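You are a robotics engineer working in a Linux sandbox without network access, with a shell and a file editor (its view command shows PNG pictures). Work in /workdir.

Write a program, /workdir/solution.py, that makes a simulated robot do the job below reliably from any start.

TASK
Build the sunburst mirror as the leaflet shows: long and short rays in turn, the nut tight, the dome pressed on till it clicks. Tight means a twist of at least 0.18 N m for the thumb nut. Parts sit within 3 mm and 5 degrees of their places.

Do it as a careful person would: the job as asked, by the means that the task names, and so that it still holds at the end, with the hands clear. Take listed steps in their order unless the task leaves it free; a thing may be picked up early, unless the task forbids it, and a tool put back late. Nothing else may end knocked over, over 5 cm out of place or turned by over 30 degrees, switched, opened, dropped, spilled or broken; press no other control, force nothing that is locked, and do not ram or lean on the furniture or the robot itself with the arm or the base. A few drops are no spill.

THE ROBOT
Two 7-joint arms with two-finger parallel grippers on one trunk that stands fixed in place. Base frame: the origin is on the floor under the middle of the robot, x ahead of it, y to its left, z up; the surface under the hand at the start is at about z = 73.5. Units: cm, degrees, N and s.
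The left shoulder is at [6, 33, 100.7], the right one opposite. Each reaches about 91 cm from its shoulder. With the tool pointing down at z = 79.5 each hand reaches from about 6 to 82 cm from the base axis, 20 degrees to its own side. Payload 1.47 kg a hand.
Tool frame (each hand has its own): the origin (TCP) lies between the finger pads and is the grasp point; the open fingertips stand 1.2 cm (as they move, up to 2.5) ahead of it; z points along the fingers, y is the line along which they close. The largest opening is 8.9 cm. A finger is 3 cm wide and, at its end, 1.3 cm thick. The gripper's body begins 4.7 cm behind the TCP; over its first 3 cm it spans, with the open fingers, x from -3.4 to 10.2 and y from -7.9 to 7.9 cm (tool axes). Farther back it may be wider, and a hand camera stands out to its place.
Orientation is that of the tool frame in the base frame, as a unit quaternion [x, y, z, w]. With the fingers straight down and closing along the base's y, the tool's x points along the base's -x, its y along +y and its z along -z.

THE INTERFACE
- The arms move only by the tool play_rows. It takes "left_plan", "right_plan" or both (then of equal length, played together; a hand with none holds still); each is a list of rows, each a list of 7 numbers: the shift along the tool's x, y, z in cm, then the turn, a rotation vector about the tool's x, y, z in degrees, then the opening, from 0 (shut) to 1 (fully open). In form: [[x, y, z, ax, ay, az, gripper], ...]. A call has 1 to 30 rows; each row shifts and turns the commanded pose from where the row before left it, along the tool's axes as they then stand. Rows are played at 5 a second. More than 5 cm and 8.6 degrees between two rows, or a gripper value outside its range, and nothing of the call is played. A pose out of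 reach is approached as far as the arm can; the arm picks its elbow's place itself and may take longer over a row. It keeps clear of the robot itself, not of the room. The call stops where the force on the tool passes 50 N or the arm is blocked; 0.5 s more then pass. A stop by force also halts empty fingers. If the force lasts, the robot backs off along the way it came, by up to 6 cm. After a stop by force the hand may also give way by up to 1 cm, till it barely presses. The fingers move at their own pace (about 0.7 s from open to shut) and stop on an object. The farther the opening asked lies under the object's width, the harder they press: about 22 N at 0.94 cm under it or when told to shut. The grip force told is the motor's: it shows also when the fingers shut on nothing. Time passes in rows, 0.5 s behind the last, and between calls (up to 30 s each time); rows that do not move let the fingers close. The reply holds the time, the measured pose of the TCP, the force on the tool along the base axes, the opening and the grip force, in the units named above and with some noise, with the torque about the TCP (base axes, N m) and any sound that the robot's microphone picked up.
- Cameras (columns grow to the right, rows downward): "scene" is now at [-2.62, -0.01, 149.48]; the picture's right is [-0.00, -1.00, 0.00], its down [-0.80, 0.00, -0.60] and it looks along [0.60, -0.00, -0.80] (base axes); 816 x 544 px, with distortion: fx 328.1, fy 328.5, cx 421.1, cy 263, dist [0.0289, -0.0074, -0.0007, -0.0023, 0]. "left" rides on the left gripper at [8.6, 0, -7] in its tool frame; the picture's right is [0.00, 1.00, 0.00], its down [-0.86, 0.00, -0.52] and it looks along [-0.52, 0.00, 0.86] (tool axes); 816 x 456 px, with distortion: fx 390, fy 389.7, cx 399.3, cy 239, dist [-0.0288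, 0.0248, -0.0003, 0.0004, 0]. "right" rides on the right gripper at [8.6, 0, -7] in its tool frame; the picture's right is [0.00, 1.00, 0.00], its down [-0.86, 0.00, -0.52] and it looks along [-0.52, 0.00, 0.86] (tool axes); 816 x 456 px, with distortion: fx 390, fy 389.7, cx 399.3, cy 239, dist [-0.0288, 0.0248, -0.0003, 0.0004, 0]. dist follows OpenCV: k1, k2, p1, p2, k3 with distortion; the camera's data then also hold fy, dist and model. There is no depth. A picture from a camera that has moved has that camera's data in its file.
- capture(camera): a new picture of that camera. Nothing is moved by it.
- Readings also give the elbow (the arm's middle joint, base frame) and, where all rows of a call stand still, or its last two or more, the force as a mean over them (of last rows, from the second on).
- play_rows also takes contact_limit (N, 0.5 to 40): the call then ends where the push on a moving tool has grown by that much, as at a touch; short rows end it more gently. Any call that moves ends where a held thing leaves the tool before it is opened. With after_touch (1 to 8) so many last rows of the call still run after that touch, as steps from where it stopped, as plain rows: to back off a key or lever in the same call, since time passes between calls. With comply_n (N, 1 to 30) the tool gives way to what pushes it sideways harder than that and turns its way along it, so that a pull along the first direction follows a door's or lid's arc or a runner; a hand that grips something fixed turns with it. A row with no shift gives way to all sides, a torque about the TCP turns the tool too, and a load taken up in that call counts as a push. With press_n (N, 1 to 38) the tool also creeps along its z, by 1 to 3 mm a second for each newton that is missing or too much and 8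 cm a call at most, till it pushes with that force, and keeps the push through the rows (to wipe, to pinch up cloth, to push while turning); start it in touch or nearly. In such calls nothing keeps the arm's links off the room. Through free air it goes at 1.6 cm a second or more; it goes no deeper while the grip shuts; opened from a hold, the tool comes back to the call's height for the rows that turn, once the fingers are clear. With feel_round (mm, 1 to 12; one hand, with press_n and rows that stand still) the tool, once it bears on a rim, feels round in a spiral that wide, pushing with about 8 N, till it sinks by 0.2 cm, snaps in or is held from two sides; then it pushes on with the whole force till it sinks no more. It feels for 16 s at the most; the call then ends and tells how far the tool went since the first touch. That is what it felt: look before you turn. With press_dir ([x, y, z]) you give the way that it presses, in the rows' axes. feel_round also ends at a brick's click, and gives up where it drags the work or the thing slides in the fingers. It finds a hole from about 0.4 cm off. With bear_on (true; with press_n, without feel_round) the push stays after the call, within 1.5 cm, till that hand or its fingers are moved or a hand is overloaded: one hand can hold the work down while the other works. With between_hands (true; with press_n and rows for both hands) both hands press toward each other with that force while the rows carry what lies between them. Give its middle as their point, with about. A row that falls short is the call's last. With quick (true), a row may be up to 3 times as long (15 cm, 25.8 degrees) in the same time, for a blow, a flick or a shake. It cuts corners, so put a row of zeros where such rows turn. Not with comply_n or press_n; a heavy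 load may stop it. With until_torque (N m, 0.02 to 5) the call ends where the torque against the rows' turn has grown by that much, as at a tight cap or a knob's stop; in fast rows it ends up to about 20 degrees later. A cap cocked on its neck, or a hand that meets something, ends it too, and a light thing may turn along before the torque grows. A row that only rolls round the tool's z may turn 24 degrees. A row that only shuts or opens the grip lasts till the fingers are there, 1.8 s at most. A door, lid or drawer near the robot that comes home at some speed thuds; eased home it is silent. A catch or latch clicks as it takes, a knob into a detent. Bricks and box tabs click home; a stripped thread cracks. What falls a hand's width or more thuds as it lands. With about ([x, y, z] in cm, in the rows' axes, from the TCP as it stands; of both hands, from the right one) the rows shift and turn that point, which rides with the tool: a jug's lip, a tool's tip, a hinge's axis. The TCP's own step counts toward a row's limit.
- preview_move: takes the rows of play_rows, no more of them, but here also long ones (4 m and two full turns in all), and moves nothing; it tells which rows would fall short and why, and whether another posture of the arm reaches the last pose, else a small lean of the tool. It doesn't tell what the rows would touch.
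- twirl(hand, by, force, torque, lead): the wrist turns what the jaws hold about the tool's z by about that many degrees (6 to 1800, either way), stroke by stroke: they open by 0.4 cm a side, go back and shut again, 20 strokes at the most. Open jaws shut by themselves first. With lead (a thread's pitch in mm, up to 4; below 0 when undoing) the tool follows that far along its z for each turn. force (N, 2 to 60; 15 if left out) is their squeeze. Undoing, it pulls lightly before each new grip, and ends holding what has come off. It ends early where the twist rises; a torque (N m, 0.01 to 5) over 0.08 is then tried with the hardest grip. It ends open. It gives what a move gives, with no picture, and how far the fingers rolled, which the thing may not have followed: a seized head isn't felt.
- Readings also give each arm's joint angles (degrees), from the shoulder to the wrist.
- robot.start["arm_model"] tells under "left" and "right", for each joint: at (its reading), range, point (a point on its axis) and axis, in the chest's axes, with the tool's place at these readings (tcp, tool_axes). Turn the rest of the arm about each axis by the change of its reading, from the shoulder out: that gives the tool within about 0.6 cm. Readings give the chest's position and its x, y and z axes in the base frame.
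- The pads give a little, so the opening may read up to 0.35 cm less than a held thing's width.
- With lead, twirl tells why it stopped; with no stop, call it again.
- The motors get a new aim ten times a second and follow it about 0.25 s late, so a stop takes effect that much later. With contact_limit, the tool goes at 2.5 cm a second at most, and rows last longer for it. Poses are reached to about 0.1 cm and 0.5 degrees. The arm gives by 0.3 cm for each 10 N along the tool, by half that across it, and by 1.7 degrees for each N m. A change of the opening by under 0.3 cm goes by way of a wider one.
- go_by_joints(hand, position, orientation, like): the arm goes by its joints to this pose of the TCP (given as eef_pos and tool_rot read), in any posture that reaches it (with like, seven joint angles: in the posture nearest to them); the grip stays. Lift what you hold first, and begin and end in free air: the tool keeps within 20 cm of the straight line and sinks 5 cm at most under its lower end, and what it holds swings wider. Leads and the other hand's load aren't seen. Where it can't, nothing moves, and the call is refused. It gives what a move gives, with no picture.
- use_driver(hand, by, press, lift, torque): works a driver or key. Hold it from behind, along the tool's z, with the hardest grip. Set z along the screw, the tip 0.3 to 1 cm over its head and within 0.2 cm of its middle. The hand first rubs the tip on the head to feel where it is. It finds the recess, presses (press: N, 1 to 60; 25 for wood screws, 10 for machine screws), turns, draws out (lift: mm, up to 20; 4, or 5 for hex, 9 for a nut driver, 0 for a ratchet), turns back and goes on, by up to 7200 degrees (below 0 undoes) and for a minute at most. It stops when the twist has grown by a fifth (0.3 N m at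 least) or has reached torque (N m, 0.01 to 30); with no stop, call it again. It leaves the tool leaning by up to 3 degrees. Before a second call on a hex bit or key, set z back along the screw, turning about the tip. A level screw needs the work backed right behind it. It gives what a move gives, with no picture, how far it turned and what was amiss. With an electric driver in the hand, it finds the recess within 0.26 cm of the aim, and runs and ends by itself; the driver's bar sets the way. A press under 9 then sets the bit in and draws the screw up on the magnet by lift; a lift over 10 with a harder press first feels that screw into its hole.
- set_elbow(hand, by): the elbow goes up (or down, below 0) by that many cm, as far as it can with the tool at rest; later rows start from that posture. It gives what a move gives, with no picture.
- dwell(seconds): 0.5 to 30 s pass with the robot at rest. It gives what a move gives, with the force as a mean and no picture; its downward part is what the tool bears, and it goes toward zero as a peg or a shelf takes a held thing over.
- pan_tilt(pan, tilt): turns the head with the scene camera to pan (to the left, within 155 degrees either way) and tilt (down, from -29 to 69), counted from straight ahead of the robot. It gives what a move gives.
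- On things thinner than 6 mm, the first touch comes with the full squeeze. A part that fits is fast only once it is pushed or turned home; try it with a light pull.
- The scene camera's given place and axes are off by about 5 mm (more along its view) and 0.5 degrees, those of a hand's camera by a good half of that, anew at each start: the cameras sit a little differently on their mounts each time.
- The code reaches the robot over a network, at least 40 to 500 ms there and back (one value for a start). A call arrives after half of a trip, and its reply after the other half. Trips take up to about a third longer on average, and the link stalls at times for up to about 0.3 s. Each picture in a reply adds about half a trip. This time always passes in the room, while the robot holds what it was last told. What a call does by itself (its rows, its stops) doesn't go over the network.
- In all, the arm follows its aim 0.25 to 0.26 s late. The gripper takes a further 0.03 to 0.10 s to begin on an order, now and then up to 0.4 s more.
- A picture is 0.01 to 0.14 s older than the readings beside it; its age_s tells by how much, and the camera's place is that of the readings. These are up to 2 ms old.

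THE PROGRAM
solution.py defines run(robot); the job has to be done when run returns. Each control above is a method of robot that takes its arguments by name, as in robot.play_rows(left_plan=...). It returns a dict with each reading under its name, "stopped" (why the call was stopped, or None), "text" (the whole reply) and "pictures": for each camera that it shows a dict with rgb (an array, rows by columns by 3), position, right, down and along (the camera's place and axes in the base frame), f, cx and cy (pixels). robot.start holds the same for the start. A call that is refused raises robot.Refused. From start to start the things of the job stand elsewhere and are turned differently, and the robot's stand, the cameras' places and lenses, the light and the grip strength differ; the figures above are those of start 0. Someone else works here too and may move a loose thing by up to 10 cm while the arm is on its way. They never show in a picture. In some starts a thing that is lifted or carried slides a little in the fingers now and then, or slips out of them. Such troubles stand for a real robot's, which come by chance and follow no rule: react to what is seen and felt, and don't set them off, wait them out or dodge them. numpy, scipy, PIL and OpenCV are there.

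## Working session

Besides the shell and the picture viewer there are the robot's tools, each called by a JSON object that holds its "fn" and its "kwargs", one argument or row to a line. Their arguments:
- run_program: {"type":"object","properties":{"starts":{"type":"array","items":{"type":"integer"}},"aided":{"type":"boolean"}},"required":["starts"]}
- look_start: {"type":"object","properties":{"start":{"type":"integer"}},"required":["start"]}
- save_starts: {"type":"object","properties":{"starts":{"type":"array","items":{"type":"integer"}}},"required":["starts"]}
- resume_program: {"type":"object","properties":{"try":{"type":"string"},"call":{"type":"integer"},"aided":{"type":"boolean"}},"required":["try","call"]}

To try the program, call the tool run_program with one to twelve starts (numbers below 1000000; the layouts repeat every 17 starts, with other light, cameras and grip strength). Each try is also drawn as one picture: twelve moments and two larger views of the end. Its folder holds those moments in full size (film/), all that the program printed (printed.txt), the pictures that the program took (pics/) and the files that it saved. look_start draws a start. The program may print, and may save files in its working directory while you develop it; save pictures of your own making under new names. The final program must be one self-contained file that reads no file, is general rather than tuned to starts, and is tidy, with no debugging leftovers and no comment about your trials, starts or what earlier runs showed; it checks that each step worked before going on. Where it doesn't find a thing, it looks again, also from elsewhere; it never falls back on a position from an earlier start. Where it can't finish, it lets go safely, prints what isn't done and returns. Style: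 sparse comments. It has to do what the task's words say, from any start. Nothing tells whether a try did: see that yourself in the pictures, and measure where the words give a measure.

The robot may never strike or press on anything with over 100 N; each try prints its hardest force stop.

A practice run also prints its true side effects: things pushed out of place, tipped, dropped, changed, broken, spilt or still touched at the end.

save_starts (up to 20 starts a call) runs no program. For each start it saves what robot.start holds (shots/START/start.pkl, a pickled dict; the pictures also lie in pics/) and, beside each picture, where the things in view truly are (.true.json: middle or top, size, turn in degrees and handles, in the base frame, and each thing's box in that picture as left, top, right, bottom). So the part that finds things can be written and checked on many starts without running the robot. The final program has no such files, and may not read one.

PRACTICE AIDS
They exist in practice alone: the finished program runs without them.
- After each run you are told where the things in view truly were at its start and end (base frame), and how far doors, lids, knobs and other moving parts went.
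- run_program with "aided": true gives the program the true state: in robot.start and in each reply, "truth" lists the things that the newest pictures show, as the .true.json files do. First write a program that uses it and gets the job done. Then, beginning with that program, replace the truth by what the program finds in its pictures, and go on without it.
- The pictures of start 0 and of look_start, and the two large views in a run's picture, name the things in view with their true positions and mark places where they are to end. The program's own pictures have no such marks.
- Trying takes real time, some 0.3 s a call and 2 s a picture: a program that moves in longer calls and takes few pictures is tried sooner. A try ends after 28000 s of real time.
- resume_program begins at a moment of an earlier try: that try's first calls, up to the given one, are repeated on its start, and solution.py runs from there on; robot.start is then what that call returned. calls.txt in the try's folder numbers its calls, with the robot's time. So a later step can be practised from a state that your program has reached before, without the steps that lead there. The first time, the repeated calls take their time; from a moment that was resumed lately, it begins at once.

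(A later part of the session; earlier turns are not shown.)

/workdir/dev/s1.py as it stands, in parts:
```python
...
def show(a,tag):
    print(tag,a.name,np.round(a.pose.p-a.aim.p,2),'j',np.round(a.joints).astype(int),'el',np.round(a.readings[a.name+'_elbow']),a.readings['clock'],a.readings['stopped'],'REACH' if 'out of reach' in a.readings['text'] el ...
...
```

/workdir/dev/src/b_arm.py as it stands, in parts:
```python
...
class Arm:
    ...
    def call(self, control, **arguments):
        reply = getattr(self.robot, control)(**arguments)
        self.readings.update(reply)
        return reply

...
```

```bash
cd /workdir && ls && ls dev dev/src && cat dev/src/a_base.py dev/src/b_arm.py dev/s1.py
```

```text
dev
pics
runs
shots
solution.py
start0
tmp
dev:
e1.py
e2.py
e3.py
e4.py
e5.py
e6.py
e7.py
e8.py
e9.py
geo.py
lib0.py
s1.py
src
t_hub.py
truth.py
view.py
vis0.py

dev/src:
a_base.py
b_arm.py
"""Builds the sunburst mirror. Units: cm, degrees, N; positions are in the base frame."""
import itertools
from dataclasses import dataclass

import cv2
import numpy as np
from scipy import ndimage
from scipy.optimize import least_squares, linear_sum_assignment
from scipy.spatial.transform import Rotation

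TABLE = 73.5
HIGH = 104.0                      # a TCP height that clears everything on the table
FULL_OPENING = 8.9
UP = np.array([0.0, 0.0, 1.0])


class Trouble(Exception):
    """A step did not work out; the scene has to be looked at again."""


def rot(vector):
    return Rotation.from_rotvec(vector, degrees=True).as_matrix()


def rot_z(angle):
    c, s = np.cos(np.radians(angle)), np.sin(np.radians(angle))
    return np.array([[c, -s, 0.0], [s, c, 0.0], [0.0, 0.0, 1.0]])


def unit(angle):
    return np.array([np.cos(np.radians(angle)), np.sin(np.radians(angle))])


def heading(vector):
    return float(np.degrees(np.arctan2(vector[1], vector[0])))


def wrap(angle, period=360.0):
    return (angle + period / 2) % period - period / 2


def at(xy, z):
    return np.array([xy[0], xy[1], z], float)


def length(vector):
    return float(np.linalg.norm(vector))


def tip_ahead(opening):
    """How far the fingertips stand ahead of the TCP at this opening."""
    return float(np.interp(opening, [0, 0.8, 2.2, 3.6, 4.9, 6.7, 8.9], [2.42, 2.5, 2.53, 2.49, 2.33, 1.96, 1.25]))


# ---------------------------------------------------------------- arms

@dataclass
class Pose:
    """A tool pose: yaw is where the hand camera looks, tilt a rotation vector away from fingers-down."""
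    p: np.ndarray
    yaw: float
    tilt: np.ndarray = None

    def __post_init__(self):
        self.p = np.array(self.p, float)
        self.tilt = np.zeros(3) if self.tilt is None else np.array(self.tilt, float)

    @classmethod
    def of(cls, p, axes):
        normal = np.cross(-UP, axes[:, 2])
        tilt = normal / max(length(normal), 1e-9) * np.degrees(np.arctan2(length(normal), -axes[2, 2]))
        return cls(p, heading(-(rot(-tilt) @ axes)[:, 0]), tilt)

    @property
    def axes(self):
        return rot(self.tilt) @ rot_z(self.yaw) @ np.diag([-1.0, 1.0, -1.0])

    def shifted(self, by):
        return Pose(self.p + by, self.yaw, self.tilt)

    def raised(self, by):
        return self.shifted(by * UP)

    def height(self, z):
        return Pose(at(self.p, z), self.yaw, self.tilt)


def lean(direction, angle):
    """The tilt that swings the fingertips toward a heading."""
    return angle * at(unit(direction - 90), 0)


class Arm:
    WRIST_GAP = 38                # the last joint is kept this far from its dead point
    SPAN = 64.0                   # from the shoulder to the wrist, with the elbow still bent

    def __init__(self, robot, name, readings):
        self.robot, self.name, self.readings = robot, name, readings
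        self.side = 1 if name == "left" else -1
        self.shoulder = np.array(readings["chest position"]) + robot.start["arm_model"][name]["point"][0]
        self.park = Pose([30, 46 * self.side, HIGH], 180)
        self.mount = np.zeros(6)
        self.gap = min(self.opening, FULL_OPENING)
        self.aim = self.pose

    @property
    def pose(self):
        axes = Rotation.from_quat(self.readings[self.name + "_tool_rot"]).as_matrix()
        return Pose.of(self.readings[self.name + "_eef_pos"], axes)

    @property
    def opening(self):
        return self.readings[self.name + "_opening"]

    @property
    def joints(self):
        return self.readings[self.name + "_joint angles"]

    def azimuth(self, p):
        return heading(p[:2] - self.shoulder[:2])

    def twist(self, pose):
        """The roll of the wrist from its middle position."""
        return (pose.yaw - self.azimuth(pose.p)) % 360 - 180

    def reaches(self, pose, spare=0.0):
        wrist = pose.p - 24.7 * pose.axes[:, 2] - self.shoulder
        back = rot(pose.tilt) @ at(unit(heading(wrist)), 0)
        return (abs(self.twist(pose)) < 180 - self.WRIST_GAP and length(wrist[:2]) > 19
                and length(wrist - 7.6 * back) < self.SPAN - spare)

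    def call(self, control, **arguments):
        reply = getattr(self.robot, control)(**arguments)
        self.readings.update(reply)
        return reply

    def course(self, start, goal, twist, step):
        """Poses on the straight way to the goal, with the wrist turning through its middle."""
        def between(t):
            p = start.p + t * (goal.p - start.p)
            yaw = self.azimuth(p) + 180 + twist + t * (self.twist(goal) - twist)
            return Pose(p, yaw, start.tilt + t * (goal.tilt - start.tilt))

        fine = np.linspace(0, 1, 13)
        poses = [between(t) for t in fine]
        effort = [max(length(b.p - a.p) / step, (abs(wrap(b.yaw - a.yaw)) + length(b.tilt - a.tilt)) / 7.5)
                  for a, b in zip(poses, poses[1:])]
        effort = np.concatenate([[0], np.cumsum(np.maximum(effort, 1e-6))])
        pace = np.ones(int(np.ceil(effort[-1])))
        if step > 1 and effort[-1] > 0.5:
            pace = np.concatenate([[0.4], pace, [0.4, 0.15]])
        return [between(t) for t in np.interp(np.cumsum(pace) / pace.sum() * effort[-1], effort, fine)]

    def twist_now(self):
        rough = self.side * self.joints[6]
        return rough + wrap(self.twist(self.aim) - rough)

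    def play(self, rows, **options):
        rows = [[float(v) for v in row[:6]] + [float(np.clip(row[6] / FULL_OPENING, 0, 1))] for row in rows]
        for first in range(0, len(rows), 30):
            reply = self.call("play_rows", **{self.name + "_plan": rows[first:first + 30]}, **options)
            if reply["stopped"] or "out of reach" in reply["text"]:
                self.aim = self.pose
                return reply["stopped"] or "out of reach"
        return None

    def follow(self, poses, **options):
        rows = []
        for pose in poses:
            axes = self.aim.axes.T
            turn = Rotation.from_matrix(axes @ pose.axes).as_rotvec(degrees=True)
            rows.append([*axes @ (pose.p - self.aim.p), *turn, self.gap])
            self.aim = pose
        return self.play(rows, **options)

    def move(self, *goals, step=4.0, **options):
        """Goes through the goals; returns why it stopped short, if it did."""
        poses, start, twist = [], self.aim, self.twist_now()
        for goal in goals:
            poses += self.course(start, goal, twist, step)
            start, twist = goal, self.twist(goal)
        return self.follow(poses, **options)

    def set_gap(self, gap):
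        self.gap = gap
        self.play([[0, 0, 0, 0, 0, 0, gap]] * 2)

    def unwind(self, pose):
        """Goes to a pose in free air with the elbow straight above the arm."""
        like = [-self.side * self.azimuth(pose.p), -30, 0, 140, 0, 70, self.side * self.twist(pose)]
        self.call("go_by_joints", hand=self.name, position=pose.p.tolist(), like=[float(v) for v in like],
                  orientation=Rotation.from_matrix(pose.axes).as_quat().tolist())
        self.aim = pose

    def picture(self):
        return View(self.robot.capture(camera=self.name)["pictures"][self.name], self)


import pickle
class View:
    def __init__(s,p,a): pass
def show(a,tag):
    print(tag,a.name,np.round(a.pose.p-a.aim.p,2),'j',np.round(a.joints).astype(int),'el',np.round(a.readings[a.name+'_elbow']),a.readings['clock'],a.readings['stopped'],'REACH' if 'out of reach' in a.readings['text'] else '')
def run(robot):
    rd=dict(robot.start); A=[Arm(robot,n,rd) for n in ('left','right')]
    T=[]
    def snap(cam):
        r=robot.capture(camera=cam); T.append(r.get('truth',[]))
    for a in A:
        a.follow([Pose(a.aim.p+(at([a.aim.p[0]-4,a.aim.p[1]],HIGH+2)-a.aim.p)*t,a.aim.yaw,a.aim.tilt) for t in (.2,.5,.8,1)])
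        a.unwind(a.park); a.set_gap(1.0)
    rd.update(robot.pan_tilt(pan=0,tilt=50)); snap('scene')
    for a,yaw,spots in zip(A,(270,90),([(46,52),(65,36),(63,10),(46,24)],[(44,-46),(62,-32),(58,-4),(44,-18)])):
        for x,y in spots:
            p=Pose([x,y,HIGH],yaw,lean(yaw,-20)); a.move(p); show(a,'look'); snap(a.name)
        a.call('set_elbow',hand=a.name,by=20); show(a,'elbow')
        a.move(a.park); show(a,'park'); a.unwind(a.park); show(a,'unwound')
    pickle.dump(T,open('truth.pkl','wb'))
```

```bash
cd /workdir && cat dev/vis0.py dev/t_hub.py dev/geo.py dev/truth.py dev/view.py; ls runs | tail -30; ls runs/017_start0 runs/017_start0/pics
```

```text
from scipy.optimize import least_squares
FIX={'left':np.array([0.0,-0.26,-0.06,0.1,-0.1,-0.23]),'right':np.array([-0.065,0.16,-0.68,0.1,0,-0.45])}
def rz(a): return rot([0,0,1],a)
class View:
    def __init__(s,p,fix=np.zeros(6)):
        s.p=p; s.rgb=p['rgb']; s.set(fix); s.log=np.log(p['rgb'].astype(np.float32)+10)
    def set(s,fix):
        p=s.p; A=np.array([p['right'],p['down'],p['along']],float); u,_,v=np.linalg.svd(A); A=u@v
        s.pos=np.array(p['position'])+fix[:3]@A; s.A=Rot.from_rotvec(fix[3:6],degrees=True).as_matrix()@A
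        return s
    def proj(s,P):
        p=s.p; q=(P-s.pos)@s.A.T
        x=q[...,0]/q[...,2]; y=q[...,1]/q[...,2]
        k1,k2,p1,p2,k3=p['dist']; r2=x*x+y*y; d=1+k1*r2+k2*r2*r2
        return np.stack([p['f']*(x*d+2*p1*x*y+p2*(r2+2*x*x))+p['cx'],p['fy']*(y*d+p1*(r2+2*y*y)+2*p2*x*y)+p['cy']],-1)
def hub_edges(w=0.54,ro=5.5,z=1.1):
    P=[];N=[]
    for k in range(12):
        R=rz(30*k)
        for sg in (1,-1):
            for r in np.linspace(3.4,5.1,7):
                P.append(R@[r,sg*w,z]); N.append(R@[0,-sg,0])
        R=rz(30*k+15)
        for t in np.linspace(-.55,.55,5):
            P.append(R@[ro,t,z]); N.append(R@[1,0,0])
    return np.array(P),np.array(N)
def measure(v,P,N,L,signed):
    uv=v.proj(P); T=np.cross(N,[0,0,1]); t=v.proj(P+.01*T)-uv; t/=np.linalg.norm(t,axis=1)[:,None]
    n=np.stack([t[:,1],-t[:,0]],1); n*=np.sign(((v.proj(P+.01*N)-uv)*n).sum(1))[:,None]
    s=np.arange(-L-1,L+1.01,.25); prof=0
    for o in (-1.5,0,1.5):
        q=(uv[:,None]+s[None,:,None]*n[:,None]+o*t[:,None]).astype(np.float32)
        prof=prof+cv2.remap(v.log,q[...,0],q[...,1],cv2.INTER_CUBIC,borderMode=cv2.BORDER_REPLICATE)/3
    g=prof[:,:-8]-prof[:,8:]; s=s[4:-4]
    g=g[...,0] if signed else np.linalg.norm(g,axis=-1)
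    i=np.clip(g.argmax(1),1,len(s)-2); r=np.arange(len(P))
    a,b,c=g[r,i-1],g[r,i],g[r,i+1]
    off=s[i]+.25*np.clip(.5*(a-c)/np.minimum(a-2*b+c,-1e-6),-1,1)
    ok=(uv[:,0]>5)&(uv[:,0]<810)&(uv[:,1]>5)&(uv[:,1]<450)&(b>.15)
    return uv+off[:,None]*n,n,ok
def fit(v,E,x,z,signed=True,Ls=(9,6,4,3)):
    P0,N0=E; x=np.array(x,float)
    W=lambda x:(P0@rz(x[2]).T+[x[0],x[1],z],N0@rz(x[2]).T)
    for L in Ls:
        m=measure(v,*W(x),L,signed)
        res=lambda x:((v.proj(W(x)[0])-m[0])*m[1]).sum(1)[m[2]]
        x=least_squares(res,x,loss='cauchy',f_scale=.7).x
    return x,float((abs(res(x))<1).sum()/len(P0))
def ray_edges(long):
    pts=[(0,0),(0,.49),(2.65,.49),(2.65,.7)]+([(3.4,1.05),(8.9,1.05),(10.85,.08)] if long else [(3.45,.83),(5.8,.83),(7.75,.08)])
    P=[];N=[]
    for (a,b) in zip(pts,pts[1:]):
        a=np.array(a);b=np.array(b);l=np.linalg.norm(b-a);d=(b-a)/l
        if l<.3: continue
        n=max(3,int(l/.25))
        for t in (np.arange(n)+.5)/n:
            q=a+t*(b-a)*(0.8 if a[1]==0 else 1)
            for sg in (1,-1):
                P.append([q[0],sg*q[1],1.4 if q[0]<2.65 else 1.3]); N.append([-d[1],sg*d[0],0])
    return np.array(P),np.array(N)
def unit(a): return np.array([np.cos(np.radians(a)),np.sin(np.radians(a)),0])
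def truth(b,name,near):
    T=[t for t in b.r.capture(camera='scene')['truth'] if name in t['name']]
    t=min(T,key=lambda t:np.hypot(t['centre'][0]-near[0],t['centre'][1]-near[1]))
    return t
def circles(*cs):
    P=[];N=[]
    for r,z,n in cs:
        for a in np.arange(n)*360/n:
            P.append(r*unit(a)+[0,0,z]); N.append(unit(a))
    return np.array(P),np.array(N)
def fitc(v,E,x,z,Ls=(8,5,3)):
    P0,N0=E; x=np.array(x[:2],float)
    for L in Ls:
        m=measure(v,P0+[*x,z],N0,L,False)
        res=lambda x:((v.proj(P0+[*x,z])-m[0])*m[1]).sum(1)[m[2]]
        x=least_squares(res,x,loss='cauchy',f_scale=.7).x
    return x,float((abs(res(x))<1).sum()/len(P0))
BEZ=circles((5.25,1.28,60),(.42,.35,24),(1.6,.35,24))
NUT=circles((.42,1.2,24),(1.27,1.2,24))
DOME=circles((2.62,1.9,48))
import numpy as np, cv2, pickle, sys
from scipy.spatial.transform import Rotation as Rot
from scipy.optimize import least_squares
np.set_printoptions(suppress=True, precision=3, linewidth=200)
def rz(a):
    c,s=np.cos(np.radians(a)),np.sin(np.radians(a)); return np.array([[c,-s,0],[s,c,0],[0,0,1.]])
class View:
    def __init__(s,p,fix=np.zeros(6)):
        s.p=p; s.rgb=p['rgb']; s.set(fix)
    def set(s,fix):
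        p=s.p; A=np.array([p['right'],p['down'],p['along']],float); u,_,v=np.linalg.svd(A); A=u@v
        s.pos=np.array(p['position'])+fix[:3]@A; s.A=Rot.from_rotvec(fix[3:6],degrees=True).as_matrix()@A
        s.fs=1+(fix[6] if len(fix)>6 else 0)
        return s
    def proj(s,P):
        p=s.p; q=(P-s.pos)@s.A.T
        x=q[...,0]/q[...,2]; y=q[...,1]/q[...,2]
        k1,k2,p1,p2,k3=p['dist']; r2=x*x+y*y; d=1+k1*r2+k2*r2*r2
        return np.stack([s.fs*p['f']*(x*d+2*p1*x*y+p2*(r2+2*x*x))+p['cx'],s.fs*p['fy']*(y*d+p1*(r2+2*y*y)+2*p2*x*y)+p['cy']],-1)
def hub_edges(w=0.55,ro=5.35,z=1.2):
    P=[];N=[];K=[]
    for k in range(12):
        R=rz(30*k)
        for sg in (1,-1):
            for r in np.linspace(3.4,5.1,7):
                P.append(R@[r,sg*w,z]); N.append(R@[0,-sg,0]); K.append(0)
        R=rz(30*k+15)
        for t in np.linspace(-.55,.55,5):
            P.append(R@[ro,t,z]); N.append(R@[1,0,0]); K.append(1)
    return np.array(P),np.array(N),np.array(K)
def measure(v,P,N,L,chan):
    uv=v.proj(P); T=np.cross(N,[0,0,1]); t=v.proj(P+.01*T)-uv; t/=np.linalg.norm(t,axis=1)[:,None]
    n=np.stack([t[:,1],-t[:,0]],1); n*=np.sign(((v.proj(P+.01*N)-uv)*n).sum(1))[:,None]
    s=np.arange(-L-1,L+1.01,.25)
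    prof=0
    for o in (-1.5,0,1.5):
        q=(uv[:,None]+s[None,:,None]*n[:,None]+o*t[:,None]).astype(np.float32)
        prof=prof+cv2.remap(chan,q[...,0],q[...,1],cv2.INTER_CUBIC)/3
    g=prof[:,:-8]-prof[:,8:]; s=s[4:-4]
    i=np.clip(g.argmax(1),1,len(s)-2); r=np.arange(len(P))
    a,b,c=g[r,i-1],g[r,i],g[r,i+1]
    off=s[i]+.25*np.clip(.5*(a-c)/np.minimum(a-2*b+c,-1e-6),-1,1)
    return uv+off[:,None]*n,n,b
log=pickle.load(open('runs/005_start0/log.pkl','rb'))
for hand in ('left','right'):
  for mode in ('R','logR','RB'):
    V=[View(r['pictures'][hand]) for t,c,r in log if t=='hub' and c==hand]
    def ch(v):
        f=v.rgb.astype(np.float32)
        return f[...,0] if mode=='R' else (100*np.log(f[...,0]+10) if mode=='logR' else 100*np.log((f[...,0]+10)/(f[...,2]+10)))
    x=np.array([0,0,0,0,0,0, 55,2.2,-81, .55,5.35,1.2])
    def world(x):
        P,N,K=hub_edges(*x[9:12]); R=rz(x[8]); return P@R.T+[x[6],x[7],73.5],N@R.T,K
    for L in (9,6,4,3,3):
        P,N,K=world(x); M=[measure(v.set(x[:6]),P,N,L,ch(v)) for v in V]
        face=[((v.pos-P)*N).sum(1)/(v.pos-P)[:,2] for v in V]
        def res(x):
            P,N,K=world(x)
            return np.concatenate([((v.set(x[:6]).proj(P)-m[0])*m[1]).sum(1)*((m[2]>15)&(f<.1)) for v,m,f in zip(V,M,face)])
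        o=least_squares(res,x,loss='cauchy',f_scale=.5); x=o.x
    r=res(x); print(hand,mode,x,'rms',np.sqrt(np.mean(r[r!=0]**2)),np.median(abs(r[r!=0])))
    for v,m,f in zip(V,M,face):
        def r1(y):
            xx=x.copy(); xx[6:9]+=y; P,N,K=world(xx); return ((v.set(x[:6]).proj(P)-m[0])*m[1]).sum(1)*((m[2]>15)&(f<.1))
        print('   ',least_squares(r1,np.zeros(3),loss='cauchy',f_scale=.5).x,end='')
    print()
    F=np.concatenate(face); P,N,K=world(x); rr=np.concatenate([((v.set(x[:6]).proj(P)-m[0])*m[1]).sum(1) for v,m in zip(V,M)]); KK=np.tile(K,len(V))
    for k in (0,1):
        print('  kind',k,[(round(a,1),round(float(np.median(rr[(F>a)&(F<a+.2)&(KK==k)])),2)) for a in np.arange(-.8,.8,.2).tolist() if ((F>a)&(F<a+.2)&(KK==k)).sum()>5])
import numpy as np, cv2, json, pickle
def load(path):
    p=json.load(open(path[:-4]+'.json')); p['rgb']=cv2.imread(path)[:,:,::-1].copy(); return p
def proj(p, P):
    R=np.array([p['right'],p['down'],p['along']],float)
    q=(np.asarray(P,float)-np.array(p['position']))@R.T
    x=q[...,0]/q[...,2]; y=q[...,1]/q[...,2]
    k1,k2,p1,p2,k3=p['dist']; r2=x*x+y*y
    d=1+k1*r2+k2*r2*r2+k3*r2**3
    xd=x*d+2*p1*x*y+p2*(r2+2*x*x); yd=y*d+p1*(r2+2*y*y)+2*p2*x*y
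    return np.stack([p['f']*xd+p['cx'],p['fy']*yd+p['cy']],-1)
def plane(p, o, u, v, ur, vr, s, grid=True):
    a=np.arange(ur[0],ur[1],1/s); b=np.arange(vr[1],vr[0],-1/s)
    A,B=np.meshgrid(a,b)
    P=np.array(o)+A[...,None]*np.array(u)+B[...,None]*np.array(v)
    uv=proj(p,P).astype(np.float32)
    im=cv2.remap(p['rgb'],uv[...,0],uv[...,1],cv2.INTER_CUBIC)[:,:,::-1].copy()
    if grid:
        ov=im.copy()
        for k in range(int(np.ceil(ur[0])),int(ur[1])+1):
            x=int(round((k-ur[0])*s)); cv2.line(ov,(x,0),(x,im.shape[0]),(0,255,0),1); cv2.putText(im,str(k),(x+2,12),0,0.4,(0,0,255))
        for k in range(int(np.ceil(vr[0])),int(vr[1])+1):
            y=int(round((vr[1]-k)*s)); cv2.line(ov,(0,y),(im.shape[1],y),(0,255,0),1); cv2.putText(im,str(k),(2,y-2),0,0.4,(0,0,255))
        im=cv2.addWeighted(im,0.7,ov,0.3,0)
    return im
def ax(yaw):
    a=np.radians(yaw); return np.array([np.cos(a),np.sin(a),0]),np.array([-np.sin(a),np.cos(a),0])
from scipy.spatial.transform import Rotation as Rot
FIX={'left':np.array([0.0,-0.26,-0.06,0.1,-0.1,-0.23]),'right':np.array([-0.065,0.16,-0.68,0.1,0,-0.45])}
def cal(path,fix=None):
    p=load(path); fix=FIX['left' if 'left' in path else 'right'] if fix is None else fix
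    A=np.array([p['right'],p['down'],p['along']],float)
    p['position']=np.array(p['position'])+fix[:3]@A
    p['right'],p['down'],p['along']=Rot.from_rotvec(fix[3:6],degrees=True).as_matrix()@A
    return p
import json,glob,numpy as np
KIND={'long gold ray':'long','short silver ray':'short','slotted mirror hub':'hub','round mirror bezel':'bezel','thumb nut':'nut','mirror dome':'dome'}
def layout(s):
    names={}
    for f in glob.glob(f'/workdir/shots/{s%17}/pics/*.true.json'):
        for t in json.load(open(f))['things']: names[(t['name'],tuple(t['centre']))]=t
    return [(KIND[t['name']],np.array(t['centre'][:2]),t['yaw']) for t in names.values()]
import sys, cv2, numpy as np
def tile(files, out, cols=2, scale=1.0, flip=True):
    ims=[]
    for f in files:
        im=cv2.imread(f)
        if flip and 'scene' not in f: im=im[::-1,::-1].copy()
        im=cv2.resize(im,None,fx=scale,fy=scale,interpolation=cv2.INTER_CUBIC if scale>1 else cv2.INTER_AREA)
        cv2.putText(im,f.split('/')[-1],(5,18),0,0.6,(0,255,255),1)
        ims.append(im)
    h=max(i.shape[0] for i in ims); w=max(i.shape[1] for i in ims)
    ims=[cv2.copyMakeBorder(i,0,h-i.shape[0],0,w-i.shape[1],0) for i in ims]
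    while len(ims)%cols: ims.append(np.zeros_like(ims[0]))
    cv2.imwrite(out,np.vstack([np.hstack(ims[i:i+cols]) for i in range(0,len(ims),cols)]))
if __name__=='__main__':
    tile(sys.argv[4:], sys.argv[1], int(sys.argv[2]), float(sys.argv[3]))
002_start0
003_start0
004_start0
005_start0
006_start0
007_start0
008_start0
009_start0
010_start0
011_start0
012_start0
013_start0
014_start0
015_start0
016_start16
016_start9
017_start0
017_start1
017_start2
017_start3
017_start4
017_start5
017_start6
017_start7
017_start8
runs/017_start0:
calls.txt
film
film.png
pics
printed.txt
solution.py
truth.pkl

runs/017_start0/pics:
000_left.json
000_left.png
000_right.json
000_right.png
000_scene.json
000_scene.png
010_scene.json
010_scene.png
012_left.json
012_left.png
015_left.json
015_left.png
017_left.json
017_left.png
020_left.json
020_left.png
027_right.json
027_right.png
029_right.json
029_right.png
032_right.json
032_right.png
034_right.json
034_right.png
```

```bash
cd /workdir && python3 - <<'E'
s=open('dev/s1.py').read()
s=s.replace("def show(a,tag):\n    print(","def show(a,tag):\n    if 'out of reach' in a.readings['text'] or a.readings['stopped']: print(")
s=s.replace("a.call('set_elbow',hand=a.name,by=20); show(a,'elbow')\n        ","")
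open('dev/s1.py','w').write(s)
E
cat dev/src/a_base.py dev/src/b_arm.py dev/s1.py > solution.py; python3 dev/view.py tmp/a.png 3 0.75 runs/017_start1/pics/0[1-9]*.png; cat runs/017_start1/pics/012_left.json
```

```text
{"position": [46.01, 57.81, 113.6], "right": [1.0, 0.002, 0.003], "down": [0.0013, -0.9807, 0.1956], "along": [0.0033, -0.1956, -0.9807], "f": 390.0, "cx": 399.3, "cy": 239.0, "fy": 389.7, "dist": [-0.0288, 0.0248, -0.0003, 0.0004, 0], "model": "radial", "age_s": 0.032}
```

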